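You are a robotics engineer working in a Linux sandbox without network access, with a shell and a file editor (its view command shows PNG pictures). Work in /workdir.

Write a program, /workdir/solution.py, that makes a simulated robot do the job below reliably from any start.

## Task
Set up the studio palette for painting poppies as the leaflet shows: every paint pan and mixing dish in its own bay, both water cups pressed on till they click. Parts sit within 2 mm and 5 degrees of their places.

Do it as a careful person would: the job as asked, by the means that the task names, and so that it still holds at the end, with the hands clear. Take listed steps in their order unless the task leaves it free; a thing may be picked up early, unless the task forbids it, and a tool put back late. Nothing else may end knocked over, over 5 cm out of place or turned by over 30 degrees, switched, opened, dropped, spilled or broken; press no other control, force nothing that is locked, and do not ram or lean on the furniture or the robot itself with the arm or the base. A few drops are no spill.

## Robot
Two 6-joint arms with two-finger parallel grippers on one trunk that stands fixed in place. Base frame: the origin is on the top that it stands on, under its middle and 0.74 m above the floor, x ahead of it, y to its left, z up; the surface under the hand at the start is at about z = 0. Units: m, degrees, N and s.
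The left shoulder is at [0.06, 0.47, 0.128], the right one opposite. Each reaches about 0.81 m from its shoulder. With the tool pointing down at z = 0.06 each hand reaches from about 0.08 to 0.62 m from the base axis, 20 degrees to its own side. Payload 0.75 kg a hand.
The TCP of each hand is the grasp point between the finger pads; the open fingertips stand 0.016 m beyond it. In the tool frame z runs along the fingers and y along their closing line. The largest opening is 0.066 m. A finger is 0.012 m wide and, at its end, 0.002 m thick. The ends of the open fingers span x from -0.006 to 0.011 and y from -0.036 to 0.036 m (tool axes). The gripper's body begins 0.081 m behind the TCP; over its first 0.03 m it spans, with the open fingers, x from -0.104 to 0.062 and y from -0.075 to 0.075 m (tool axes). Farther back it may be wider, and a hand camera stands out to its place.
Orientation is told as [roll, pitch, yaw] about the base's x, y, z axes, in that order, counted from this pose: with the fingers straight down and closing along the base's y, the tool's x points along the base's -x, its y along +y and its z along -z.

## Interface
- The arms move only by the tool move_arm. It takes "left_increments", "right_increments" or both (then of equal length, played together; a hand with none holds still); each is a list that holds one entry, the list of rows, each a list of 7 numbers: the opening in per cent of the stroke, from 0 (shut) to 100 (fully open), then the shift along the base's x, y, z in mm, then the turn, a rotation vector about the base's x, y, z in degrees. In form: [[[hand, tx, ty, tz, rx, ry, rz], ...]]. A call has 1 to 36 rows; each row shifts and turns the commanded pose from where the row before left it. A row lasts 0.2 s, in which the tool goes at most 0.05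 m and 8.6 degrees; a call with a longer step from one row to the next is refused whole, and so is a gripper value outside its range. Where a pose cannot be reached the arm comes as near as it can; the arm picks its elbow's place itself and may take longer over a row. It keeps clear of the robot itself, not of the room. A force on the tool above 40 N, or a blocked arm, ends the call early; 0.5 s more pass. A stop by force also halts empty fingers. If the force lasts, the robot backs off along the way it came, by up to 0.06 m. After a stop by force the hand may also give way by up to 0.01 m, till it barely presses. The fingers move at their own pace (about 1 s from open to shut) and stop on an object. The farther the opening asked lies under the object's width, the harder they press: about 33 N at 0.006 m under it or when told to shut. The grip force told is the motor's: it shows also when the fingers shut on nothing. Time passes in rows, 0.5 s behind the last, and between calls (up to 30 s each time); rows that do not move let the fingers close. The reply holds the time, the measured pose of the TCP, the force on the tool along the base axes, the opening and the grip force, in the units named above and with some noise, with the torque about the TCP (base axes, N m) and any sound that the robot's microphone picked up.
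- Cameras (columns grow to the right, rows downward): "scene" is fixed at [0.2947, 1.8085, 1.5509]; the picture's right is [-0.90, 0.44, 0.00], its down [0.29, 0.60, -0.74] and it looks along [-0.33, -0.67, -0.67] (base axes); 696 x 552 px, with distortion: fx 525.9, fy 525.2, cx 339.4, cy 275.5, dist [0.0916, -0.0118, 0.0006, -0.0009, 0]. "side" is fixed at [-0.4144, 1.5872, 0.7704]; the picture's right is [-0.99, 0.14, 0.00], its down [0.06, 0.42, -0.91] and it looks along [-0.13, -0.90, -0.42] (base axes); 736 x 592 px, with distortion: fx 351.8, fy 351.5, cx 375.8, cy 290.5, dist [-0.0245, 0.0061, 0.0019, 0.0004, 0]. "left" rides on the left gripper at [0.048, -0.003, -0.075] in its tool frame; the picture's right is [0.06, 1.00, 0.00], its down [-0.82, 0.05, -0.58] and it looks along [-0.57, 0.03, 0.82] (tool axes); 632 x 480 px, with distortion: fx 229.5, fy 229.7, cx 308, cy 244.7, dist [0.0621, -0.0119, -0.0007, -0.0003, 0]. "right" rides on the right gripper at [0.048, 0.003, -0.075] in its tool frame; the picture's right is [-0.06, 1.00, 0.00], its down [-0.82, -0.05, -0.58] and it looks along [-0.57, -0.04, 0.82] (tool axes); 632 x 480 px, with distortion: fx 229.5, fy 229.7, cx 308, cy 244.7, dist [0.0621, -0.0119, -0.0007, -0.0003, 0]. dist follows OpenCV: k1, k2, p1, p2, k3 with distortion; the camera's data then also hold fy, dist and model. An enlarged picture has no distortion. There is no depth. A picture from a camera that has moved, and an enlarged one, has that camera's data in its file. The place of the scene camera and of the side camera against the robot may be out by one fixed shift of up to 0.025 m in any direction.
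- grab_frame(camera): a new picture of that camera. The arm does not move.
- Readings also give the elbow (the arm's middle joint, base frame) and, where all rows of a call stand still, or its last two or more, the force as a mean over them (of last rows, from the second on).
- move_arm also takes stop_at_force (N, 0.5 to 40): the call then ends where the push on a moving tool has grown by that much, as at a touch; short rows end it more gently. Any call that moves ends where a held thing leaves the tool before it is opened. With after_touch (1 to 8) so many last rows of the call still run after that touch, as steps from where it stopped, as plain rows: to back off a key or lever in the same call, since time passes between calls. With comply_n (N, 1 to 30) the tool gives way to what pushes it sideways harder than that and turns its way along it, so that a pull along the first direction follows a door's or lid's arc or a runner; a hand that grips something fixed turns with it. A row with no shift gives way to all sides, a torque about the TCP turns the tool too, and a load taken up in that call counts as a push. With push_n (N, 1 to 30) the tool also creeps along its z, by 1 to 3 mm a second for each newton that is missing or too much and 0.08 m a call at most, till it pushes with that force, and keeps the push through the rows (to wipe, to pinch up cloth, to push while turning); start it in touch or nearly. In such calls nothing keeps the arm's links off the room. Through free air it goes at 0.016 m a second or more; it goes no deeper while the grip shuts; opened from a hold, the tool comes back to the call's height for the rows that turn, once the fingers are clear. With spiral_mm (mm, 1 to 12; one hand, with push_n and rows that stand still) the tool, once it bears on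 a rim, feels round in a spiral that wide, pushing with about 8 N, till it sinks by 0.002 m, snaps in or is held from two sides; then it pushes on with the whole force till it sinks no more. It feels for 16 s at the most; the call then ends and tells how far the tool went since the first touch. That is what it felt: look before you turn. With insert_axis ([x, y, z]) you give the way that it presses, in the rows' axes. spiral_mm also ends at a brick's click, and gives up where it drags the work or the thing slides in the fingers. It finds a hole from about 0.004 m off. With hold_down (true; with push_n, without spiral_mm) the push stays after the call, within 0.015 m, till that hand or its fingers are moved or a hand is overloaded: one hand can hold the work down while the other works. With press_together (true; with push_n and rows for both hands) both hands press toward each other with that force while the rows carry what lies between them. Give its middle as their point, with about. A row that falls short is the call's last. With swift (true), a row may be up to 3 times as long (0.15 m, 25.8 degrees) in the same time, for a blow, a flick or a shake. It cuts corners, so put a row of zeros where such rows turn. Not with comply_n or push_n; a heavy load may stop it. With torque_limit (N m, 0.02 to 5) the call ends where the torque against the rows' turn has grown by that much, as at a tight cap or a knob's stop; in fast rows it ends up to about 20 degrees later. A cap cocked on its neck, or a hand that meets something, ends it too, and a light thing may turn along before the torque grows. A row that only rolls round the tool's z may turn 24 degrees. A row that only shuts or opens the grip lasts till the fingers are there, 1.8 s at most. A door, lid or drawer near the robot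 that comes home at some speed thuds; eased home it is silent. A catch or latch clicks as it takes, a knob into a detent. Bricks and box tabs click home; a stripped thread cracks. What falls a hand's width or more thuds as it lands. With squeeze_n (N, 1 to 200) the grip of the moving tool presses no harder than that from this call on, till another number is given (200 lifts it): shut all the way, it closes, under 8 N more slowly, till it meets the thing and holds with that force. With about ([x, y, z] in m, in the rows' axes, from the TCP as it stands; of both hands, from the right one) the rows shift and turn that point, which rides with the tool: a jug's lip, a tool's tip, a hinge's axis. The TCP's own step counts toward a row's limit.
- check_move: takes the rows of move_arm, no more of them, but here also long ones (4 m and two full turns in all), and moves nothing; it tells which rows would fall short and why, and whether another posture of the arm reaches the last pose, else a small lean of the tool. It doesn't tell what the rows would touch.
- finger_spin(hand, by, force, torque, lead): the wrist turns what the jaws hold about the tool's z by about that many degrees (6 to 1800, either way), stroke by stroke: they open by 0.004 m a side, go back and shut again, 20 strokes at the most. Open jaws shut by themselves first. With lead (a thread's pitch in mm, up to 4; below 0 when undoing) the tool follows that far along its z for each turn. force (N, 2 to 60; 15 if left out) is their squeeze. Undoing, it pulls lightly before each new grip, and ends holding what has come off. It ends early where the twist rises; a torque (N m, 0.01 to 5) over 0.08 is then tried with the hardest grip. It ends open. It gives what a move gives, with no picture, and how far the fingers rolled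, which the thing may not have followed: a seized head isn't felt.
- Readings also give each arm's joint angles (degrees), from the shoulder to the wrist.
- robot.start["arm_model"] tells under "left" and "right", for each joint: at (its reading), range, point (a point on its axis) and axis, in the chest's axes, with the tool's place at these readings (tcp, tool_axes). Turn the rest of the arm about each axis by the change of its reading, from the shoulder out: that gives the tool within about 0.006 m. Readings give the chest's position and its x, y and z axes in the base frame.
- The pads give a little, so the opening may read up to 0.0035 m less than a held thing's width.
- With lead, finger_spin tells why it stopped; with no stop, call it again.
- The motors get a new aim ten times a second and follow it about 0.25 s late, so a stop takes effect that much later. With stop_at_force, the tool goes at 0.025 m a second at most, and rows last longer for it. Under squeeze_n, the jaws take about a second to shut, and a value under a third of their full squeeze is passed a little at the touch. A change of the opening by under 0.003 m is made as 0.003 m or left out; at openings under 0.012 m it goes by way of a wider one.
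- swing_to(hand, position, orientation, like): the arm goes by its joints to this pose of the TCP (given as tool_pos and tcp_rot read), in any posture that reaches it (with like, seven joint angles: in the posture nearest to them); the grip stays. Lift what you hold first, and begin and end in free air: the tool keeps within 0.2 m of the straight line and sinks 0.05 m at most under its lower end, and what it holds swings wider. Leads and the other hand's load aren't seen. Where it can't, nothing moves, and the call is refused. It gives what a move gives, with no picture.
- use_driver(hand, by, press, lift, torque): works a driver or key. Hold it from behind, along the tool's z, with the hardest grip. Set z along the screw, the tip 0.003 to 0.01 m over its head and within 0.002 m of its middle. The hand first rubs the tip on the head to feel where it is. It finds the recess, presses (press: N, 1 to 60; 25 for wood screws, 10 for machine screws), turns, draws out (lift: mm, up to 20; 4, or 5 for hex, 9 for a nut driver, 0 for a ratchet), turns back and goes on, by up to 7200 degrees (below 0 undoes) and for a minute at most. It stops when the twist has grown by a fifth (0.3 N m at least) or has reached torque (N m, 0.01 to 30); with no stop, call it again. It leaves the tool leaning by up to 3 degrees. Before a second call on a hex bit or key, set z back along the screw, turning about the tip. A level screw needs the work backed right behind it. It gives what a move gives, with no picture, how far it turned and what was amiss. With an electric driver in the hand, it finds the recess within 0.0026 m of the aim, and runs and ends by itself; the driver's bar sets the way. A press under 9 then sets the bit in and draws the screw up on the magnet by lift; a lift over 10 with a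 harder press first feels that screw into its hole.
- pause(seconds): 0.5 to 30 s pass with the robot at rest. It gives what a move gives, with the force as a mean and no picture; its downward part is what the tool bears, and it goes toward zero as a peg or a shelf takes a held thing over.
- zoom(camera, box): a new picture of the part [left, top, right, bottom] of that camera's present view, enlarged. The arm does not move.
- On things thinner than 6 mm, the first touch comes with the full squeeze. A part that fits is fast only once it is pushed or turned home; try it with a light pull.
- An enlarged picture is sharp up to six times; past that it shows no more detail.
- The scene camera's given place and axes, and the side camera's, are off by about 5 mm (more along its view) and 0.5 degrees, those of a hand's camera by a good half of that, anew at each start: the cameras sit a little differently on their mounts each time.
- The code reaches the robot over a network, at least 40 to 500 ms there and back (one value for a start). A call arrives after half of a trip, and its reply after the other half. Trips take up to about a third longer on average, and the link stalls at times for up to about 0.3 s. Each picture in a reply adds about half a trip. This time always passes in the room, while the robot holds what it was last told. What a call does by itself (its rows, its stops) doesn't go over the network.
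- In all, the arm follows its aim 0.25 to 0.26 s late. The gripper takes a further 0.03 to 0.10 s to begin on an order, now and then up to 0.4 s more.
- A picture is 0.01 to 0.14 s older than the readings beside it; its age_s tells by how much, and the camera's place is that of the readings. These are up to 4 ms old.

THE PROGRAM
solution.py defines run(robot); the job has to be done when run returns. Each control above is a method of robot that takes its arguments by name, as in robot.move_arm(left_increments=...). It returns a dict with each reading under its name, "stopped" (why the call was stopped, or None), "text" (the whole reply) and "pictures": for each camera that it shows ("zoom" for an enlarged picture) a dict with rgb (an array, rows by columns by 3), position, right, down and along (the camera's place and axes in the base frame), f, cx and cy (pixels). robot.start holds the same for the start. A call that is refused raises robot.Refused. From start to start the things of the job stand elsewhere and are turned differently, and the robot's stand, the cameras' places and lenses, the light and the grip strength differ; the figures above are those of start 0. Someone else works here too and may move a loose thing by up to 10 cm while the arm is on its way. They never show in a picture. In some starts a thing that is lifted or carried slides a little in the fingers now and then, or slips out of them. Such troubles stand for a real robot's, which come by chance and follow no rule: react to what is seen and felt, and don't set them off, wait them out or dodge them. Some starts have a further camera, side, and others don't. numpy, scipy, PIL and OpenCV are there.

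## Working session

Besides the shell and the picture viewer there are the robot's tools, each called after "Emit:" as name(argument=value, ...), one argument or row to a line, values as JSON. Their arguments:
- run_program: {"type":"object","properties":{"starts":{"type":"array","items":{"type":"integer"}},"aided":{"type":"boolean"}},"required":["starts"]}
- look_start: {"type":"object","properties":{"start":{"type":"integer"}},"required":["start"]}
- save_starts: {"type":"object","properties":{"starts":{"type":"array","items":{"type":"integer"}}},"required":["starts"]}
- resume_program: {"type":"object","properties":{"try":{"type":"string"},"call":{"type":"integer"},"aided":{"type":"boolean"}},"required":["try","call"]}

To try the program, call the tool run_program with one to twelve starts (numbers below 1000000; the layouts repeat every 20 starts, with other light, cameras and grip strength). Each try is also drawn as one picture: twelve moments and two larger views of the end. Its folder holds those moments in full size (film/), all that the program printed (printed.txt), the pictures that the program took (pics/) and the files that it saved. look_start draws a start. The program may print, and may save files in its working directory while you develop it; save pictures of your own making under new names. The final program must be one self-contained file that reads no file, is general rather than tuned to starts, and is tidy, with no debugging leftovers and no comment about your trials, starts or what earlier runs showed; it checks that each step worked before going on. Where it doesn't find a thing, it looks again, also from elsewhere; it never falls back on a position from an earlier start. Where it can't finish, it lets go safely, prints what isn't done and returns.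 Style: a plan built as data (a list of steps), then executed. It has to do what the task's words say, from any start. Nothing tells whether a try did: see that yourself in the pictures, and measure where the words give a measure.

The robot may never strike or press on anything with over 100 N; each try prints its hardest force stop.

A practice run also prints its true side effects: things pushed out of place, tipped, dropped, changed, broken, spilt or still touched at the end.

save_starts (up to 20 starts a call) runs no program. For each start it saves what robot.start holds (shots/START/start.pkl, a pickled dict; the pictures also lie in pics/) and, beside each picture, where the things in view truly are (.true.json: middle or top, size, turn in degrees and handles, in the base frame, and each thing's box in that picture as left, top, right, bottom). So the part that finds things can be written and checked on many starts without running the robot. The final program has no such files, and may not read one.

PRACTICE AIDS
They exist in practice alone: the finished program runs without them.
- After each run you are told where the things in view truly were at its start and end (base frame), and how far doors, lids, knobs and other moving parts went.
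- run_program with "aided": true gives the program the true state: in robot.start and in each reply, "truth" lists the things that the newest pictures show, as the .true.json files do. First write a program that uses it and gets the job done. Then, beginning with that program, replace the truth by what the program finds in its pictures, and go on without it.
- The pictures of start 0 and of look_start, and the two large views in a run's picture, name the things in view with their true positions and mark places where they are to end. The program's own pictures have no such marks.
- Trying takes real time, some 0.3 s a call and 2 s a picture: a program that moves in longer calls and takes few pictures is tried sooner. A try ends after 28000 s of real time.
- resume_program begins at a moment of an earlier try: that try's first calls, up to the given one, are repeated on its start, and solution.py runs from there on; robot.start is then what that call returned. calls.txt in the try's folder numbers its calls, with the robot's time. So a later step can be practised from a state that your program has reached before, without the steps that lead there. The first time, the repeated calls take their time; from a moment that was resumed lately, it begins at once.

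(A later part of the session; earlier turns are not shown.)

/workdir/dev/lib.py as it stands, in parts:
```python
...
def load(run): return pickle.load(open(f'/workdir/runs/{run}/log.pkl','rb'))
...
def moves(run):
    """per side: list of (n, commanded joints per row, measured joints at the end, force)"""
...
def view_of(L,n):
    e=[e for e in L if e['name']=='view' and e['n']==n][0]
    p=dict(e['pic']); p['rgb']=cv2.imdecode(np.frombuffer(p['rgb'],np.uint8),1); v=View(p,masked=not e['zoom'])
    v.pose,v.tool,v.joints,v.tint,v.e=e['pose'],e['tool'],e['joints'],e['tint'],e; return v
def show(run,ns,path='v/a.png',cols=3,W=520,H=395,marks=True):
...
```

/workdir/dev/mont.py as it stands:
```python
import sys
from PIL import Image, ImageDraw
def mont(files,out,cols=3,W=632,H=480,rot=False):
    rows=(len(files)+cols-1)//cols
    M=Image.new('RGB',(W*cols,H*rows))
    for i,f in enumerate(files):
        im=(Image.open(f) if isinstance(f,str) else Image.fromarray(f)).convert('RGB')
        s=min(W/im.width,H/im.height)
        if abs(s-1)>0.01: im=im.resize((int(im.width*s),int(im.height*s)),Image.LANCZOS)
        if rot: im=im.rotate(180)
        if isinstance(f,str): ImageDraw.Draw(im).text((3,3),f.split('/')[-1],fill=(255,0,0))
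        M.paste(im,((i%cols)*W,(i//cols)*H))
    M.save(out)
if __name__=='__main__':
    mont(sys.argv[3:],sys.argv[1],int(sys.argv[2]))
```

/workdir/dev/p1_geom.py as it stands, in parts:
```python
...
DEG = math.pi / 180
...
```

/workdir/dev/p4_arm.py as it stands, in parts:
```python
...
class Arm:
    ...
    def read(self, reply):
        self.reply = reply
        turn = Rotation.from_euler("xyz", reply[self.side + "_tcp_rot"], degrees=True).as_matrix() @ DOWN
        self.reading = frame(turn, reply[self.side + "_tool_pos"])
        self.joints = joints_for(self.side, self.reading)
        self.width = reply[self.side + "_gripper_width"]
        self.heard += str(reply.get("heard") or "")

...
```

Emit:
run_program(
  starts=[20,24,37,39],
  aided=true,
)

```text
start 20: the program ran to its end; ended at 760 s after 398 calls; force stops 0; side effects: none; picture: runs/020_start20/film.png
truly, at the start (base frame, m): studio palette middle [0.383, 0.02, 0.01], turned -2.0 degrees; scarlet paint pan middle [0.199, -0.344, 0.008], turned -144.0 degrees; rose paint pan middle [0.302, 0.255, 0.008], turned 39.0 degrees; sienna paint pan middle [0.296, 0.326, 0.008], turned 23.0 degrees; orange paint pan middle [0.244, -0.195, 0.008], turned -149.0 degrees; lemon paint pan middle [0.272, -0.11, 0.008], turned -76.0 degrees; grey paint pan middle [0.483, -0.426, 0.008], turned -149.0 degrees; ultramarine paint pan middle [0.438, -0.232, 0.008], turned 16.0 degrees; turquoise paint pan middle [0.2, 0.058, 0.008], turned -175.0 degrees; sap green paint pan middle [0.397, 0.176, 0.008], turned 149.0 degrees; violet paint pan middle [0.3, -0.171, 0.008], turned 82.0 degrees; plain mixing dish middle [0.414, 0.266, 0.008], turned 44.0 degrees; divided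 mixing dish middle [0.514, -0.333, 0.008], turned -85.0 degrees; clip-on water cup middle [0.442, 0.38, 0.019], turned 118.0 degrees; clip-on water cup middle [0.371, -0.144, 0.019], turned 65.0 degrees; palette leaflet middle [0.635, 0.029, 0.133], turned -89.0 degrees
truly, at the end (base frame, m): studio palette middle [0.383, 0.02, 0.01], turned -2.0 degrees; scarlet paint pan middle [0.287, 0.085, 0.015], turned 178.0 degrees; rose paint pan middle [0.323, 0.084, 0.015], turned -2.0 degrees; sienna paint pan middle [0.359, 0.082, 0.015], turned -2.0 degrees; orange paint pan middle [0.394, 0.082, 0.015], turned 178.0 degrees; lemon paint pan middle [0.431, 0.08, 0.015], turned -2.0 degrees; grey paint pan middle [0.282, -0.038, 0.015], turned 178.0 degrees; ultramarine paint pan middle [0.318, -0.039, 0.015], turned -3.0 degrees; turquoise paint pan middle [0.354, -0.041, 0.015], turned -2.0 degrees; sap green paint pan middle [0.39, -0.043, 0.015], turned -2.0 degrees; violet paint pan middle [0.425, -0.044, 0.015], turned -2.0 degrees; plain mixing dish middle [0.312, 0.022, 0.015], turned -2.0 degrees; divided mixing dish middle [0.4, 0.019, 0.015], turned -2.0 degrees; clip-on water cup middle [0.479, 0.056, 0.032], turned 27.0 degrees; clip-on water cup middle [0.476, -0.024, 0.032], turned 19.0 degrees; medium poppy stem middle [0.446, 0.452, 0.076], turned -90.0 degrees
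 351   SLID first water cup [-0.7 -0.0 1.2 0.1 -0.0 -0.0] w 40.80
Trouble: the second water cup is not where it was
 398 END seated 14 pics 128 t 759.80 real 585.16 MB 474 cpu 59.57

start 24: the program ran to its end; ended at 891 s after 460 calls; force stops 6, the hardest at 43 N; side effects: none; picture: runs/020_start24/film.png
truly, at the start (base frame, m): studio palette middle [0.343, -0.036, 0.01], turned 8.0 degrees; scarlet paint pan middle [0.46, -0.331, 0.008], turned 166.0 degrees; rose paint pan middle [0.403, 0.145, 0.008], turned 113.0 degrees; sienna paint pan middle [0.48, 0.156, 0.008], turned 40.0 degrees; orange paint pan middle [0.163, -0.357, 0.008], turned 115.0 degrees; lemon paint pan middle [0.172, 0.273, 0.008], turned 89.0 degrees; grey paint pan middle [0.347, -0.297, 0.008], turned -74.0 degrees; ultramarine paint pan middle [0.361, -0.192, 0.008], turned 9.0 degrees; turquoise paint pan middle [0.279, 0.26, 0.008], turned -45.0 degrees; sap green paint pan middle [0.485, 0.263, 0.008], turned 171.0 degrees; violet paint pan middle [0.23, -0.311, 0.008], turned 71.0 degrees; plain mixing dish middle [0.599, 0.281, 0.008], turned 61.0 degrees; divided mixing dish middle [0.446, -0.239, 0.008], turned -5.0 degrees; clip-on water cup middle [0.238, 0.19, 0.019], turned 66.0 degrees; clip-on water cup middle [0.105, -0.181, 0.019], turned 61.0 degrees; palette leaflet middle [0.647, -0.059, 0.133], turned -90.0 degrees
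truly, at the end (base frame, m): studio palette middle [0.343, -0.035, 0.01], turned 8.0 degrees; scarlet paint pan middle [0.236, 0.012, 0.015], turned 8.0 degrees; rose paint pan middle [0.272, 0.017, 0.015], turned 8.0 degrees; sienna paint pan middle [0.308, 0.023, 0.015], turned 8.0 degrees; orange paint pan middle [0.343, 0.027, 0.015], turned -172.0 degrees; lemon paint pan middle [0.379, 0.033, 0.015], turned 8.0 degrees; grey paint pan middle [0.254, -0.111, 0.015], turned -172.0 degrees; ultramarine paint pan middle [0.289, -0.106, 0.015], turned 8.0 degrees; turquoise paint pan middle [0.325, -0.1, 0.015], turned 8.0 degrees; sap green paint pan middle [0.361, -0.095, 0.015], turned 8.0 degrees; violet paint pan middle [0.397, -0.09, 0.015], turned 8.0 degrees; plain mixing dish middle [0.273, -0.045, 0.015], turned 8.0 degrees; divided mixing dish middle [0.361, -0.032, 0.015], turned 8.0 degrees; clip-on water cup middle [0.431, 0.018, 0.033], turned 40.0 degrees; clip-on water cup middle [0.105, -0.181, 0.019], turned 61.0 degrees; medium poppy stem middle [0.446, 0.452, 0.076], turned -90.0 degrees
  86   SLID scarlet pan [-0.0 -0.0 -1.5 -0.0 -0.1 0.2] w 25.00
 125   SLID sienna pan [0.3 0.0 -2.8 0.1 0.0 -0.0] w 34.90
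 185   SLID grey pan [0.0 0.3 -1.3 -0.0 -0.1 0.2] w 25.00
 222   SLID turquoise pan [-0.1 0.3 -4.4 -0.0 0.0 0.1] w 25.00
 255   SLID sap green pan [-0.0 -0.0 -2.5 -0.0 0.0 0.1] w 34.90
 287   SLID violet pan [-0.6 0.2 1.1 -0.1 0.0 0.1] w 34.90
 331   SLID divided dish [-1.7 -0.0 1.7 0.0 -0.0 0.1] w 55.00
 375 STOPPED stopped in row 4 (left hand): the force on the tool passed its limit at 43 N (the readings are from after the stop); the commanded pose is now the measured one [3.5 -3.3 3.6] [1.7 -0.1 1.2] None
Trouble: the first water cup does not click
 392 STOPPED stopped in row 4 (left hand): the force on the tool passed its limit at 40 N (the readings are from after the stop); the commanded pose is now the measured one [3.5 -3.6 3.6] [0.5 -0.3 0.5] None
Trouble: the first water cup does not click
 409 STOPPED stopped in row 4 (left hand): the force on the tool passed its limit at 40 N (the readings are from after the stop); the commanded pose is now the measured one [0.2 1.6 3.3] [0.4 0.5 0.1] None
Trouble: the first water cup does not click
 427 STOPPED stopped in row 4 (left hand): the force on the tool passed its limit at 40 N (the readings are from after the stop); the commanded pose is now the measured one [4.2 -4.8 4.5] [0.0 -0.8 -0.3] None
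Trouble: the first water cup does not click
 443 STOPPED stopped in row 2 (left hand): the force on the tool passed its limit at 40 N (the readings are from after the stop); the commanded pose is now the measured one [3.5 -4.1 2.8] [0.6 0.6 0.2] None
Trouble: the first water cup does not click
 457 STOPPED stopped in row 2 (left hand): the force on the tool passed its limit at 40 N (the readings are from after the stop); the commanded pose is now the measured one [2.7 -4.5 3.6] [0.2 -0.7 -0.4] None
Trouble: the first water cup does not click
Not done: press the first water cup till it clicks; put the second water cup in its place; press the second water cup till it clicks
 460 END seated 13 pics 128 t 891.30 real 669.56 MB 531 cpu 63.34

start 37: the program ran to its end; ended at 719 s after 370 calls; force stops 0; side effects: none; picture: runs/020_start37/film.png
truly, at the start (base frame, m): studio palette middle [0.444, -0.085, 0.01], turned -90.0 degrees; scarlet paint pan middle [0.2, -0.035, 0.008], turned -130.0 degrees; rose paint pan middle [0.504, 0.186, 0.008], turned 59.0 degrees; sienna paint pan middle [0.482, 0.313, 0.008], turned -166.0 degrees; orange paint pan middle [0.227, -0.22, 0.008], turned -61.0 degrees; lemon paint pan middle [0.185, -0.102, 0.008], turned -65.0 degrees; grey paint pan middle [0.295, -0.297, 0.008], turned 115.0 degrees; ultramarine paint pan middle [0.225, -0.455, 0.008], turned -80.0 degrees; turquoise paint pan middle [0.391, 0.154, 0.008], turned 96.0 degrees; sap green paint pan middle [0.284, -0.003, 0.008], turned -30.0 degrees; violet paint pan middle [0.536, -0.45, 0.008], turned 72.0 degrees; plain mixing dish middle [0.183, 0.146, 0.008], turned -99.0 degrees; divided mixing dish middle [0.401, -0.382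, 0.008], turned 148.0 degrees; clip-on water cup middle [0.302, -0.071, 0.019], turned -24.0 degrees; clip-on water cup middle [0.184, -0.289, 0.019], turned -15.0 degrees; palette leaflet middle [0.642, -0.065, 0.133], turned -90.0 degrees
truly, at the end (base frame, m): studio palette middle [0.444, -0.085, 0.01], turned -90.0 degrees; scarlet paint pan middle [0.506, 0.014, 0.015], turned -90.0 degrees; rose paint pan middle [0.506, -0.022, 0.015], turned 89.0 degrees; sienna paint pan middle [0.506, -0.058, 0.015], turned -90.0 degrees; orange paint pan middle [0.506, -0.095, 0.015], turned 90.0 degrees; lemon paint pan middle [0.506, -0.13, 0.015], turned -90.0 degrees; grey paint pan middle [0.382, 0.014, 0.015], turned 90.0 degrees; ultramarine paint pan middle [0.225, -0.455, 0.008], turned -80.0 degrees; turquoise paint pan middle [0.391, 0.154, 0.008], turned 96.0 degrees; sap green paint pan middle [0.284, -0.003, 0.008], turned -30.0 degrees; violet paint pan middle [0.536, -0.45, 0.008], turned 72.0 degrees; plain mixing dish middle [0.183, 0.146, 0.008], turned -99.0 degrees; divided mixing dish middle [0.401, -0.382, 0.008], turned 148.0 degrees; clip-on water cup middle [0.302, -0.071, 0.019], turned -24.0 degrees; clip-on water cup middle [0.184, -0.289, 0.019], turned -15.0 degrees; long poppy stem middle [0.446, 0.486, 0.093], turned -90.0 degrees
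Trouble: the fingers did not get down beside the ultramarine pan
Trouble: the fingers did not get down beside the ultramarine pan
Trouble: the fingers did not get down beside the ultramarine pan
Trouble: the fingers did not get down beside the ultramarine pan
Trouble: the fingers did not get down beside the ultramarine pan
Trouble: the fingers did not get down beside the ultramarine pan
Not done: put the ultramarine pan in its place; put the turquoise pan in its place; put the sap green pan in its place; put the violet pan in its place; put the plain dish in its place; put the divided dish in its place; put the first water cup in its place; press the first water cup till it clicks; put the second water cup in its place; press the second water cup till it clicks
 370 END seated 6 pics 108 t 719.10 real 540.32 MB 531 cpu 74.98

start 39: the program ran to its end; ended at 517 s after 305 calls; force stops 0; side effects: none; picture: runs/020_start39/film.png
truly, at the start (base frame, m): studio palette middle [0.364, 0.007, 0.01], turned 179.0 degrees; scarlet paint pan middle [0.38, -0.35, 0.008], turned -173.0 degrees; rose paint pan middle [0.106, 0.106, 0.008], turned -109.0 degrees; sienna paint pan middle [0.395, 0.381, 0.008], turned 59.0 degrees; orange paint pan middle [0.421, -0.439, 0.008], turned 123.0 degrees; lemon paint pan middle [0.43, 0.142, 0.008], turned -130.0 degrees; grey paint pan middle [0.542, -0.258, 0.008], turned -114.0 degrees; ultramarine paint pan middle [0.256, -0.295, 0.008], turned -121.0 degrees; turquoise paint pan middle [0.24, 0.277, 0.008], turned 37.0 degrees; sap green paint pan middle [0.366, 0.166, 0.008], turned 12.0 degrees; violet paint pan middle [0.367, -0.122, 0.008], turned 80.0 degrees; plain mixing dish middle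 [0.502, 0.384, 0.008], turned -3.0 degrees; divided mixing dish middle [0.33, -0.195, 0.008], turned -24.0 degrees; clip-on water cup middle [0.319, 0.273, 0.019], turned -133.0 degrees; clip-on water cup middle [0.425, -0.191, 0.019], turned -124.0 degrees; medium poppy stem middle [0.446, 0.452, 0.076], turned -90.0 degrees
truly, at the end (base frame, m): studio palette middle [0.363, 0.002, 0.01], turned 177.0 degrees; scarlet paint pan middle [0.452, -0.022, 0.018], turned -93.0 degrees; rose paint pan middle [0.127, 0.003, 0.008], turned -179.0 degrees; sienna paint pan middle [0.395, 0.381, 0.008], turned 59.0 degrees; orange paint pan middle [0.421, -0.439, 0.008], turned 123.0 degrees; lemon paint pan middle [0.43, 0.142, 0.008], turned -130.0 degrees; grey paint pan middle [0.542, -0.258, 0.008], turned -114.0 degrees; ultramarine paint pan middle [0.256, -0.295, 0.008], turned -121.0 degrees; turquoise paint pan middle [0.24, 0.277, 0.008], turned 37.0 degrees; sap green paint pan middle [0.366, 0.166, 0.008], turned 12.0 degrees; violet paint pan middle [0.367, -0.122, 0.008], turned 80.0 degrees; plain mixing dish middle [0.502, 0.384, 0.008], turned -3.0 degrees; divided mixing dish middle [0.33, -0.195, 0.008], turned -24.0 degrees; clip-on water cup middle [0.319, 0.273, 0.019], turned -133.0 degrees; clip-on water cup middle [0.425, -0.191, 0.019], turned -124.0 degrees; medium poppy stem middle [0.446, 0.452, 0.076], turned -90.0 degrees
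 108   SLID rose pan [-0.0 0.1 -3.2 0.0 0.0 -0.0] w 35.00
Trouble: the rose pan does not go into its bay
 134   SLID rose pan [3.7 -0.0 4.1 0.1 -20.2 -0.2] w 35.00
Trouble: the rose pan does not go into its bay
 160   SLID rose pan [3.4 0.0 3.0 0.0 -15.4 0.3] w 35.00
Trouble: the rose pan does not go into its bay
Trouble: the rose pan does not go into its bay
 229   SLID rose pan [0.4 -0.0 1.3 -0.1 0.0 0.2] w 35.00
Trouble: the rose pan does not go into its bay
 272   SLID rose pan [-0.7 0.1 0.8 0.0 4.9 0.3] w 35.00
Trouble: the rose pan does not go into its bay
Not done: put the rose pan in its place; put the sienna pan in its place; put the orange pan in its place; put the lemon pan in its place; put the grey pan in its place; put the ultramarine pan in its place; put the turquoise pan in its place; put the sap green pan in its place; put the violet pan in its place; put the plain dish in its place; put the divided dish in its place; put the first water cup in its place; press the first water cup till it clicks; put the second water cup in its place; press the second water cup till it clicks
 305 END seated 1 pics 63 t 516.70 real 454.88 MB 535 cpu 40.64
```

```bash
cd /workdir; cut -c1-140 runs/020_start39/trace.txt | head -90
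```

```text
  28 cal right 5 [0.8 0.6 0.8 1.3 1.1] [0.0 -0.3 -0.4 -3.4 -1.2 6.1] [379.6 -3.4 0.0 0.0 0.0 177.3]
  30 cal right 6 [0.8 0.3 0.9 1.2 1.3 0.8] [0.0 -0.3 -0.4 -3.4 -1.2 6.1] [379.5 -3.5 0.0 0.0 0.0 177.3]
  33 cal right 7 [0.8 0.8 0.6 1.2 0.5 1.4 2.0] [0.0 -0.5 -0.4 -3.4 -1.2 6.1] [379.6 -3.4 0.0 0.0 0.0 177.3]
  60 cal left 5 [1.6 1.1 1.7 4.4 1.3] [0.0 -0.1 -0.7 -0.4 3.8 2.8] [353.1 6.4 0.0 0.0 0.0 178.6]
  62 cal left 6 [1.6 1.0 2.1 4.0 1.6 0.8] [0.0 -0.0 -0.7 -0.4 3.7 2.9] [353.1 6.1 0.0 0.0 0.0 178.6]
  65 cal left 7 [1.6 1.3 1.6 4.4 1.8 0.7 0.9] [0.0 -0.0 -0.7 -0.3 3.7 2.9] [353.2 6.0 0.0 0.0 0.0 178.5]
  66 found 14 of 14 in 30 []
  78 grip scarlet pan right 10 26.00 True [378.0 -356.0 0.0 0.0 0.0 6.0]
  81    fit scarlet pan 92 1.00 [1.1 0.2 1.8 0.1 0.0 0.0]
  82    settle True [-0.3 0.4 1.1]
  83    settle True [0.1 0.7 -0.2]
  85    fit scarlet pan 92 1.00 [-0.1 -0.8 0.7 0.3 -0.0 -0.0]
  85    fit scarlet pan 92 0.98 [0.0 -0.6 0.7 0.0 -0.0 0.0]
  85   held [1.0 0.7 0.8 -0.1 -0.0 -0.2] w 25.00
  88    fit scarlet pan 92 1.00 [-0.0 0.1 -0.2 0.0 0.0 0.1]
  88    fit scarlet pan 92 1.00 [-0.0 0.5 -0.4 0.7 -0.0 0.1]
  89    palette 381 0.98 [-0.1 -0.1 0.7 0.1 -0.0 -0.0]
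  90    bring [-1.1 -0.1 0.0] [-0.0 0.0 0.0] z 12.22 F [5.5 5.5 2.7]
  90    settle True [-1.0 -0.1 -0.1]
  91    bring [0.5 0.1 2.1] [0.1 -0.3 -0.0] z 6.10 F [0.6 1.5 8.0]
  92    bring [2.5 -0.1 2.8] [0.2 -0.3 -0.1] z 4.43 F [-11.5 -12.0 0.0]
  93    bring [-0.2 0.8 0.7] [-0.1 -0.0 -0.1] z 0.20 F [-8.9 -7.3 1.9]
  96    palette 461 1.00 [-0.2 -0.3 0.9 0.0 -0.0 -0.0]
  97    fit scarlet pan 92 1.00 [0.4 0.4 1.2 0.1 -0.0 -0.0]
  97 grip rose pan right 10 36.00 True [108.0 102.0 0.0 0.0 0.0 72.0]
  99    fit rose pan 92 1.00 [0.7 -1.1 -0.0 -0.0 0.0 -1.7]
 100    settle True [-0.2 -0.5 -0.4]
 103    settle True [-0.2 1.2 0.2]
 105    fit rose pan 92 1.00 [1.1 0.5 0.2 0.1 0.1 -0.2]
 105    fit rose pan 92 1.00 [-0.1 0.0 0.2 0.1 0.0 0.0]
 105   held [0.4 -1.1 -2.1 -0.3 0.4 -0.2] w 35.00
 108    fit rose pan 92 1.00 [-0.0 0.1 -3.2 0.0 0.0 -0.0]
 108    fit rose pan 92 1.00 [-0.5 0.1 -3.0 0.1 1.0 0.0]
 108   SLID rose pan [-0.0 0.1 -3.2 0.0 0.0 -0.0] w 35.00
 109    palette 298 0.99 [-0.3 2.5 0.3 -0.1 0.0 -0.7]
 110    MISS right [-1.6 3.0 6.6] [0.3 -0.6 -0.2 0.2 0.2 0.1]
 110    bring [-2.3 3.8 6.1] [0.6 -0.2 0.2] z 18.89 F [4.3 6.1 14.5]
 111    MISS right [-1.8 3.2 5.4] [0.3 -0.6 0.0 0.1 -0.2 0.0]
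 112    MISS right [-1.7 3.2 5.5] [0.3 -0.6 0.1 0.1 -0.2 -0.1]
 113    MISS right [-1.4 3.2 5.5] [0.3 -0.3 -0.5 0.1 0.3 -0.1]
 114    MISS right [-1.3 3.4 5.5] [0.3 -0.4 -0.3 0.1 0.1 -0.1]
 115    MISS right [-1.3 3.4 5.4] [0.3 -0.4 -0.3 0.1 0.1 -0.1]
 116    MISS right [-1.4 3.2 5.3] [0.4 -0.6 0.0 -0.2 -0.2 0.1]
 117    MISS right [-1.5 3.1 5.0] [0.3 -0.4 -0.2 0.1 0.1 0.1]
 118    MISS right [-1.4 3.1 5.0] [0.3 -0.4 -0.2 0.1 0.1 -0.0]
 118    settle False [-1.4 3.1 5.8]
 119    bring [-2.1 5.3 13.1] [0.9 -0.6 0.5] z 17.64 F [-1.2 1.4 20.0]
 120    bring [-0.3 0.7 4.6] [0.1 -0.1 0.0] z 17.65 F [-3.7 -2.3 9.8]
 121    MISS right [-4.7 4.3 4.2] [0.6 -0.4 -0.1 0.2 0.2 -0.1]
 121    bring [-4.4 3.9 5.0] [0.4 -0.0 0.6] z 16.46 F [-8.1 -7.4 6.5]
 122    MISS right [-4.7 4.4 3.3] [0.6 -0.4 -0.0 0.2 0.1 -0.1]
 123    MISS right [-4.7 5.9 3.1] [0.9 -0.2 -0.2 -0.4 0.0 0.3]
 124    MISS right [-4.9 5.7 2.8] [0.8 -0.2 -0.1 -0.2 0.0 -0.1]
 125    MISS right [-5.6 5.4 1.9] [0.8 -0.2 0.0 0.0 -0.0 0.1]
 126    MISS right [-5.6 5.5 1.8] [0.8 -0.2 0.0 0.0 -0.0 0.1]
 127    MISS right [-5.6 5.6 1.8] [0.8 -0.2 -0.0 0.0 -0.0 0.1]
 128    MISS right [-5.6 5.6 1.8] [0.8 -0.2 -0.1 0.1 0.0 -0.4]
 129    MISS right [-5.6 5.6 1.8] [0.8 -0.2 -0.1 0.1 0.1 -0.3]
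 129    settle False [-5.6 5.6 2.6]
 130    bring [-4.6 4.4 10.9] [0.4 -0.5 0.7] z 13.98 F [-7.2 -2.0 19.3]
 131    bring [-0.0 0.0 0.8] [-0.0 -0.4 -0.0] z 13.78 F [5.9 9.6 9.5]
 131 TROUBLE the rose pan does not go into its bay
 134    fit rose pan 92 0.53 [-3.0 0.0 2.4 0.1 -0.0 -0.1]
 134    fit rose pan 92 1.00 [3.7 -0.0 4.1 0.1 -20.2 -0.2]
 134   SLID rose pan [3.7 -0.0 4.1 0.1 -20.2 -0.2] w 35.00
 135    palette 296 0.99 [0.1 -0.0 0.5 -0.1 -0.0 -0.0]
 136    MISS right [1.9 0.4 10.2] [-0.1 -0.8 -0.5 -0.1 0.4 0.2]
 136    bring [3.2 1.5 9.8] [0.5 -0.7 -0.2] z 22.45 F [-11.7 -11.4 7.2]
 137    MISS right [2.1 0.2 9.5] [-0.3 -0.7 -0.4 0.4 0.4 -0.1]
 138    MISS right [2.2 0.3 9.4] [-0.2 -0.8 -0.3 0.3 0.2 0.1]
 139    MISS right [2.1 0.7 9.2] [-0.0 -0.8 -0.3 -0.3 0.1 0.2]
 140    MISS right [2.0 0.9 9.0] [-0.0 -0.8 -0.3 -0.1 0.1 0.2]
 141    MISS right [2.0 1.6 8.9] [-0.0 -0.7 -0.4 -0.0 0.1 0.2]
 142    MISS right [2.0 1.8 8.9] [-0.0 -0.9 -0.1 -0.0 -0.3 -0.0]
 143    MISS right [0.2 0.7 7.8] [-0.1 -0.8 0.0 0.5 0.1 -0.2]
 144    MISS right [-0.1 2.0 7.3] [0.1 -0.5 -0.4 0.2 0.3 0.3]
 144    settle False [-0.1 2.0 8.1]
 145    bring [1.7 4.7 16.0] [0.9 -0.8 -0.1] z 20.36 F [1.9 1.4 22.0]
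 146    bring [1.0 1.1 7.3] [0.1 -0.2 0.0] z 20.39 F [-1.0 -0.3 14.8]
 147    MISS right [-1.3 5.3 8.2] [0.3 -0.5 -0.6 0.5 0.0 -0.3]
 147    bring [-0.5 5.1 8.7] [1.2 -0.4 0.4] z 20.43 F [-13.1 -10.6 5.9]
 148    MISS right [-1.8 5.2 7.3] [0.5 -0.4 -0.7 -0.0 0.1 -0.0]
 149    MISS right [-3.5 5.3 5.4] [0.6 -0.0 -1.0 0.0 0.6 0.1]
 150    MISS right [-3.8 5.7 4.9] [0.7 -0.3 -0.4 0.0 0.1 -0.2]
 151    MISS right [-4.9 5.5 3.9] [0.7 -0.6 0.4 0.1 -0.3 -0.1]
 152    MISS right [-4.9 5.7 3.9] [0.7 -0.3 -0.2 0.1 0.1 -0.1]
 153    MISS right [-5.0 5.7 3.9] [0.8 -0.4 -0.0 0.0 -0.0 -0.1]
 154    MISS right [-5.2 5.8 3.8] [0.8 -0.4 0.0 0.1 -0.1 -0.1]
 155    MISS right [-5.4 6.0 3.7] [0.8 -0.2 -0.4 0.0 0.3 0.4]
 155    settle False [-5.4 6.0 4.4]
```

```bash
cd /workdir; grep -A75 "grip first water" runs/020_start24/trace.txt | cut -c1-130; grep -E "load|snap" runs/020_start20/trace.txt; grep -A22 -m1 "grip ultramarine" runs/020_start37/trace.txt | cut -c1-130
```

```text
 342 grip first water cup left 10 42.00 True [238.0 192.0 0.0 0.0 0.0 0.0]
 345    fit first water cup 157 0.98 [0.2 0.2 0.5 0.0 0.0 0.0]
 346    settle True [-0.3 -0.5 0.8]
 347    settle True [-0.2 -1.1 1.3]
 349    fit first water cup 143 0.98 [-0.2 -1.2 0.4 0.0 -0.0 0.0]
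 349    fit first water cup 142 0.98 [0.0 0.0 -0.0 0.0 -0.0 0.0]
 349   held [-0.1 0.0 -0.5 0.1 0.1 0.1] w 40.50
 352    fit first water cup 143 0.95 [0.1 0.0 -0.1 -0.0 -0.0 0.0]
 352    fit first water cup 143 0.95 [0.1 0.0 -0.1 -0.0 -0.1 0.0]
 353    palette 109 0.91 [-0.2 0.1 0.5 0.3 -0.1 -0.1]
 354    bring [0.3 1.7 -1.9] [0.2 0.1 -0.2] z 8.14 F [2.1 -1.3 4.1]
 356    settle True [-0.1 -0.7 0.2]
 357    bring [0.7 0.1 1.6] [-0.2 -0.2 0.1] z 1.57 F [6.7 -8.3 10.2]
 358    load 8 [433.5 21.3 48.2] F [1.9 -2.5 13.9] w 40.50
 359    load 13 [433.2 21.7 48.1] F [-3.5 4.0 16.2] w 40.50
 360    load 18 [433.0 21.6 47.8] F [5.5 -7.1 26.3] w 40.50
 361    load 0 [433.0 21.6 48.3] F [1.6 -2.6 6.1] w 40.50
 364    palette 149 0.89 [-0.2 0.2 0.6 0.3 -0.2 0.0]
 365    fit first water cup 157 0.92 [0.9 -0.1 1.4 0.0 0.0 -0.0]
 367    fit first water cup 156 0.90 [0.7 0.5 1.5 -0.0 0.0 -0.0]
 368    settle True [-0.2 -0.3 0.7]
 369    touch [0.9 1.2 -0.7] [434.8 21.6 60.2] F [-11.9 13.0 0.3] w 22.30
 370    load 8 [434.3 22.2 58.8] F [3.7 -4.4 14.2] w 21.70
 371    load 13 [433.9 22.0 58.5] F [0.2 -0.1 17.3] w 21.60
 372    load 18 [432.9 22.2 58.3] F [-6.3 6.5 19.7] w 21.10
 373    load 24 [432.8 22.3 58.2] F [-6.9 5.8 23.9] w 21.10
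 374    load 30 [432.8 22.3 58.1] F [-4.4 4.8 30.0] w 21.10
 375 STOPPED stopped in row 4 (left hand): the force on the tool passed its limit at 43 N (the readings are from after the stop); 
 375 TROUBLE stopped in row 4 (left hand): the force on the tool passed its limit at 43 N (the readings are from after the stop); 
 377    MISS left [2.6 -2.6 15.1] [0.0 -0.5 -1.7 -0.0 0.6 0.1]
 377 TROUBLE the first water cup does not click
 378    MISS left [2.9 -2.3 9.5] [-0.0 -0.4 -1.0 0.2 0.0 -0.0]
 379    fit first water cup 156 0.90 [0.9 0.5 1.2 -0.0 0.0 0.0]
 380    MISS left [1.0 -2.7 10.1] [0.0 -0.9 -0.2 -0.3 -0.4 0.1]
 381    MISS left [-0.5 -1.3 5.4] [-0.0 -0.5 -0.1 -0.3 0.1 -0.2]
 384    MISS left [2.1 -2.2 5.4] [0.0 -0.1 -0.7 0.0 -0.1 0.4]
 385    settle True [-0.1 -0.1 0.4]
 386    touch [1.9 -2.0 7.2] [436.0 18.4 67.8] F [0.0 -1.5 4.3] w 22.50
 387    load 8 [433.9 20.8 61.3] F [-5.2 5.2 1.5] w 22.50
 388    load 13 [433.1 22.0 59.5] F [7.1 -7.5 12.7] w 21.90
 389    load 18 [432.4 23.1 59.0] F [8.7 -11.1 18.8] w 21.60
 390    load 24 [432.0 23.2 58.8] F [-0.3 -2.9 20.4] w 21.50
 391    load 30 [432.0 23.3 58.7] F [3.7 -4.3 28.9] w 21.50
 392 STOPPED stopped in row 4 (left hand): the force on the tool passed its limit at 40 N (the readings are from after the stop); 
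 392 TROUBLE stopped in row 4 (left hand): the force on the tool passed its limit at 40 N (the readings are from after the stop); 
 394    MISS left [2.2 -2.2 11.2] [-0.0 -0.4 -1.2 0.1 0.2 -0.1]
 394 TROUBLE the first water cup does not click
 395    MISS left [2.0 -1.1 6.6] [0.1 -0.4 -0.4 -0.0 -0.1 0.1]
 396    fit first water cup 156 0.90 [0.4 0.2 1.1 -0.0 0.0 0.0]
 397    MISS left [1.3 -0.5 7.9] [0.1 -0.7 -0.2 -0.0 0.1 0.1]
 398    MISS left [1.0 -0.5 6.1] [0.1 -0.7 0.1 -0.0 -0.3 0.1]
 399    MISS left [1.3 -0.8 6.2] [0.0 -0.3 -0.6 -0.0 0.4 -0.1]
 401    MISS left [0.7 -1.6 3.8] [-0.0 -0.3 -0.1 -0.0 -0.3 -0.0]
 402    MISS left [0.6 -1.4 3.7] [-0.0 -0.3 -0.1 -0.0 -0.2 -0.0]
 403    settle False [-0.4 0.2 4.4]
 404    touch [0.9 -0.2 5.8] [434.5 20.4 66.3] F [2.1 -4.3 3.1] w 23.10
 405    load 8 [432.5 22.8 61.5] F [-4.2 3.4 2.8] w 22.90
 406    load 13 [431.8 23.7 60.3] F [3.8 -4.4 13.1] w 22.30
 407    load 18 [431.0 25.0 60.2] F [-3.1 4.0 14.2] w 22.10
 408    load 24 [430.0 25.9 59.8] F [-1.0 0.9 20.8] w 21.60
 409 STOPPED stopped in row 4 (left hand): the force on the tool passed its limit at 40 N (the readings are from after the stop); 
 409 TROUBLE stopped in row 4 (left hand): the force on the tool passed its limit at 40 N (the readings are from after the stop); 
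 411    MISS left [2.8 -2.4 11.9] [0.0 -0.6 -0.9 0.1 -0.1 -0.3]
 411 TROUBLE the first water cup does not click
 412    MISS left [2.3 -0.8 12.3] [0.0 -0.5 -1.2 0.3 0.8 -0.1]
 413    fit first water cup 156 0.91 [0.3 0.7 1.1 -0.0 0.0 0.0]
 414    MISS left [0.2 -2.1 8.1] [-0.1 -0.8 0.1 -0.2 -0.4 0.1]
 415    MISS left [1.3 -1.6 7.7] [0.1 -0.5 -0.5 -0.3 0.1 0.2]
 416    MISS left [2.7 -0.5 6.5] [0.1 -0.4 -0.5 0.3 0.0 -0.2]
 420    settle False [1.3 -0.7 2.7]
 421    touch [1.2 -1.0 6.1] [435.0 19.9 66.6] F [3.4 -2.5 4.5] w 22.60
 422    load 8 [432.9 22.8 61.8] F [-11.1 13.5 0.2] w 22.60
 423    load 13 [432.1 23.4 60.1] F [2.1 -3.1 11.0] w 22.10
 424    load 18 [431.3 24.8 60.1] F [-3.0 3.3 13.4] w 21.70
 425    load 24 [429.8 26.3 59.9] F [-2.9 2.6 19.6] w 21.50
 426    load 30 [429.3 27.1 59.7] F [5.2 -5.1 28.9] w 21.30
 357 heard snap
 357    load 8 [465.8 64.0 46.8] F [2.0 -2.9 14.2] w 40.80
 358    load 0 [465.8 64.2 47.2] F [-8.8 10.7 4.2] w 40.80
 390    load 8 [467.4 -15.6 48.3] F [-1.0 -1.2 13.5] w 40.80
 391    load 13 [467.6 -15.5 48.3] F [-5.5 -6.0 15.2] w 40.80
 392 heard snap
 392    load 18 [468.0 -15.7 47.0] F [3.2 2.7 21.0] w 40.60
 393    load 0 [467.9 -15.4 46.9] F [2.8 2.5 4.3] w 40.60
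 234 grip ultramarine pan right 30 36.00 True [222.0 -456.0 0.0 0.0 0.0 102.0]
 237    fit ultramarine pan 92 1.00 [-0.1 -0.6 -0.3 0.0 -0.0 -2.6]
 238    settle True [0.5 -0.2 1.4]
 239    MISS right [0.5 -0.1 7.6] [0.1 -1.6 -0.6 -0.6 1.8 1.2]
 240    MISS right [0.3 0.0 6.8] [0.2 -1.5 -0.5 -0.6 1.6 1.1]
 241    MISS right [0.2 0.1 6.8] [0.2 -1.5 -0.6 -0.6 1.7 1.2]
 242    MISS right [0.3 0.3 6.4] [-0.0 -1.5 -0.3 -0.3 1.5 0.9]
 242    settle False [0.3 0.3 7.1]
 243    MISS right [0.2 0.4 5.9] [0.1 -1.4 -0.3 -0.3 1.4 0.9]
 243    settle False [0.2 0.4 6.9]
 243 TROUBLE the fingers did not get down beside the ultramarine pan
 244    MISS right [2.3 -2.9 7.8] [-0.2 -0.8 -1.3 -0.5 1.5 0.9]
 245    MISS right [2.3 -4.1 5.9] [-0.6 0.7 -1.7 -0.5 1.7 -0.9]
 247    MISS right [1.5 -3.2 6.5] [-0.8 0.3 -1.4 -0.1 1.6 -1.2]
 249    MISS right [2.9 -2.2 6.2] [-1.0 0.6 -1.5 -0.3 1.2 -2.2]
 251    MISS right [3.6 -3.0 5.5] [-0.2 1.4 -1.8 -0.1 1.0 -0.2]
 253    MISS right [3.1 -2.0 7.6] [-0.2 0.9 -2.2 -0.0 1.8 -0.1]
 254 found 3 of 3 in 5 []
 254 grip ultramarine pan right 30 36.00 True [222.0 -456.0 0.0 0.0 0.0 102.0]
 255    MISS right [2.5 -2.1 6.8] [0.0 -1.0 -1.0 -0.4 1.0 1.0]
 256    fit ultramarine pan 92 1.00 [-0.1 -0.6 -0.1 0.0 0.0 -2.7]
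 257    MISS right [1.3 -2.1 6.8] [-0.0 -1.1 -1.0 -0.9 1.7 1.1]
 258    MISS right [0.4 -0.9 4.8] [0.0 -0.8 -0.6 -0.6 1.3 0.9]
```

```bash
cd /workdir; python3 - <<'E'
exec(open('dev/lib.py').read())
show('020_start39',[96,97,105,108,109,135],cols=3)
L=load('020_start37')
for e in L:
    if e['name']=='move_arm' and 235<=e['n']<=246: print(e['n'],e['r']['right_joint angles'],e['r']['right_force'],e['r']['right_tool_pos'])
M=moves('020_start37')['right']
for m in M:
    if 235<=m[0]<=244: print(m[0],m[1][-1]/DEG,m[2]/DEG)
v=view_of(load('020_start24'),365); print([t for t in v.e['truth'] if 'cup' in t['name']])
E
python3 - <<'E'
import pickle
s=pickle.load(open('/workdir/shots/0/start.pkl','rb')); print([(j['range']) for j in s['arm_model']['right']['joints']] if 'joints' in s['arm_model']['right'] else s['arm_model']['right'])
E
```

```text
235 [-24.8, -17.1, 0.0, 143.9, 24.9, 74.5, -140.8] [8.0, -1.6, -3.3] [0.2272, -0.4577, 0.0807]
236 [-24.9, -17.1, 0.0, 144.0, 24.9, 74.6, -140.9] [8.2, -1.9, -1.9] [0.2269, -0.4579, 0.0806]
238 [-25.5, -10.8, 0.0, 148.4, 27.4, 64.1, -144.5] [-0.5, -1.8, 4.2] [0.2273, -0.4578, 0.0406]
239 [-25.4, -9.4, 0.0, 149.0, 27.9, 62.2, -145.2] [1.0, -1.5, 5.7] [0.2273, -0.4577, 0.0333]
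240 [-25.3, -9.4, 0.0, 149.0, 27.9, 62.2, -145.2] [0.2, -1.2, 5.0] [0.2271, -0.4576, 0.0332]
241 [-25.3, -9.4, 0.0, 149.0, 27.9, 62.2, -145.2] [-0.2, -0.6, 5.7] [0.227, -0.4575, 0.0332]
242 [-25.5, -9.4, 0.0, 149.2, 28.2, 62.0, -145.5] [0.2, 1.0, 6.0] [0.2271, -0.4573, 0.0328]
243 [-25.5, -9.4, 0.0, 149.2, 28.2, 62.0, -145.5] [0.6, -0.6, 3.6] [0.227, -0.4572, 0.0326]
244 [-25.7, -20.2, 0.0, 142.5, 24.9, 77.3, -137.2] [1.1, 0.1, -8.0] [0.2293, -0.4604, 0.097]
245 [1.4, -2.8, 0.0, 98.6, 0.6, 108.2, -1.4] [-8.3, -0.7, -5.0] [0.322, -0.4617, 0.2174]
235 [ -24.82  -17.96  144.02   24.99   74.78 -140.8 ] [ -24.81  -17.09  143.98   24.99   74.53 -140.74]
236 [ -24.82  -17.96  144.02   24.99   74.78 -140.8 ] [ -24.89  -17.12  144.02   24.96   74.54 -140.82]
238 [ -25.43  -10.78  148.48   27.83   63.87 -144.52] [ -25.45  -10.79  148.36   27.48   64.16 -144.52]
239 [ -25.54   -7.93  149.55   28.86   60.38 -146.56] [ -25.39   -9.39  148.96   27.96   62.24 -145.26]
240 [ -25.74   -7.88  149.89   29.19   60.43 -146.74] [ -25.39   -9.41  149.01   27.97   62.21 -145.28]
241 [ -25.81   -7.9   149.99   29.16   60.42 -146.68] [ -25.32   -9.38  148.98   27.91   62.25 -145.19]
242 [ -26.03   -7.89  149.97   29.14   60.43 -146.69] [ -25.55   -9.42  149.2    28.28   62.02 -145.47]
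243 [ -25.53   -7.95  150.08   29.32   60.52 -146.81] [ -25.48   -9.36  149.19   28.23   62.   -145.4 ]
244 [ -25.55  -20.05  143.15   25.56   76.12 -137.98] [ -25.74  -20.21  142.53   24.94   77.33 -137.18]
[{'name': 'clip-on water cup', 'centre': [0.432, 0.018, 0.033], 'size': [0.042, 0.042, 0.038], 'yaw': 30.0, 'tilt': 0, 'foot_top_z': [0.014, 0.052]}, {'name': 'clip-on water cup', 'centre': [0.105, -0.181, 0.019], 'size': [0.042, 0.042, 0.038], 'yaw': 61.0, 'tilt': 0, 'foot_top_z': [0.0, 0.038]}]
{'at': [50.77, 10.08, 0.0, 74.7, -0.03, 96.04, 50.5], 'range': [[-175.0, 175.0], [-104.0, 70.0], [0.0, 0.0], [2.0, 178.0], [-175.0, 175.0], [-105.0, 126.0], [-175.0, 175.0]], 'point': [[0.06, -0.47, -0.048], [0.06, -0.47, 0.0], [0.06, -0.47, 0.0], [0.1303, -0.3839, 0.285], [0.2562, -0.2296, 0.3032], [0.3192, -0.1525, 0.3123], [0.3183, -0.1537, 0.2076]], 'axis': [[0.0, 0.0, 1.0], [-0.7746, 0.6324, 0.0], [0.0, 0.0, 0.0], [-0.7746, 0.6324, 0.0], [0.6298, 0.7714, 0.0911], [-0.7746, 0.6325, -0.0005], [-0.0087, -0.0113, -0.9999]], 'slides': [False, False, False, False, False, False, False], 'tcp': [0.3176, -0.1548, 0.1126], 'tool_axes': [[-1.0, -0.0038, 0.0079], [-0.0039, 0.9999, -0.0113], [-0.0079, -0.0113, -0.9999]]}
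```

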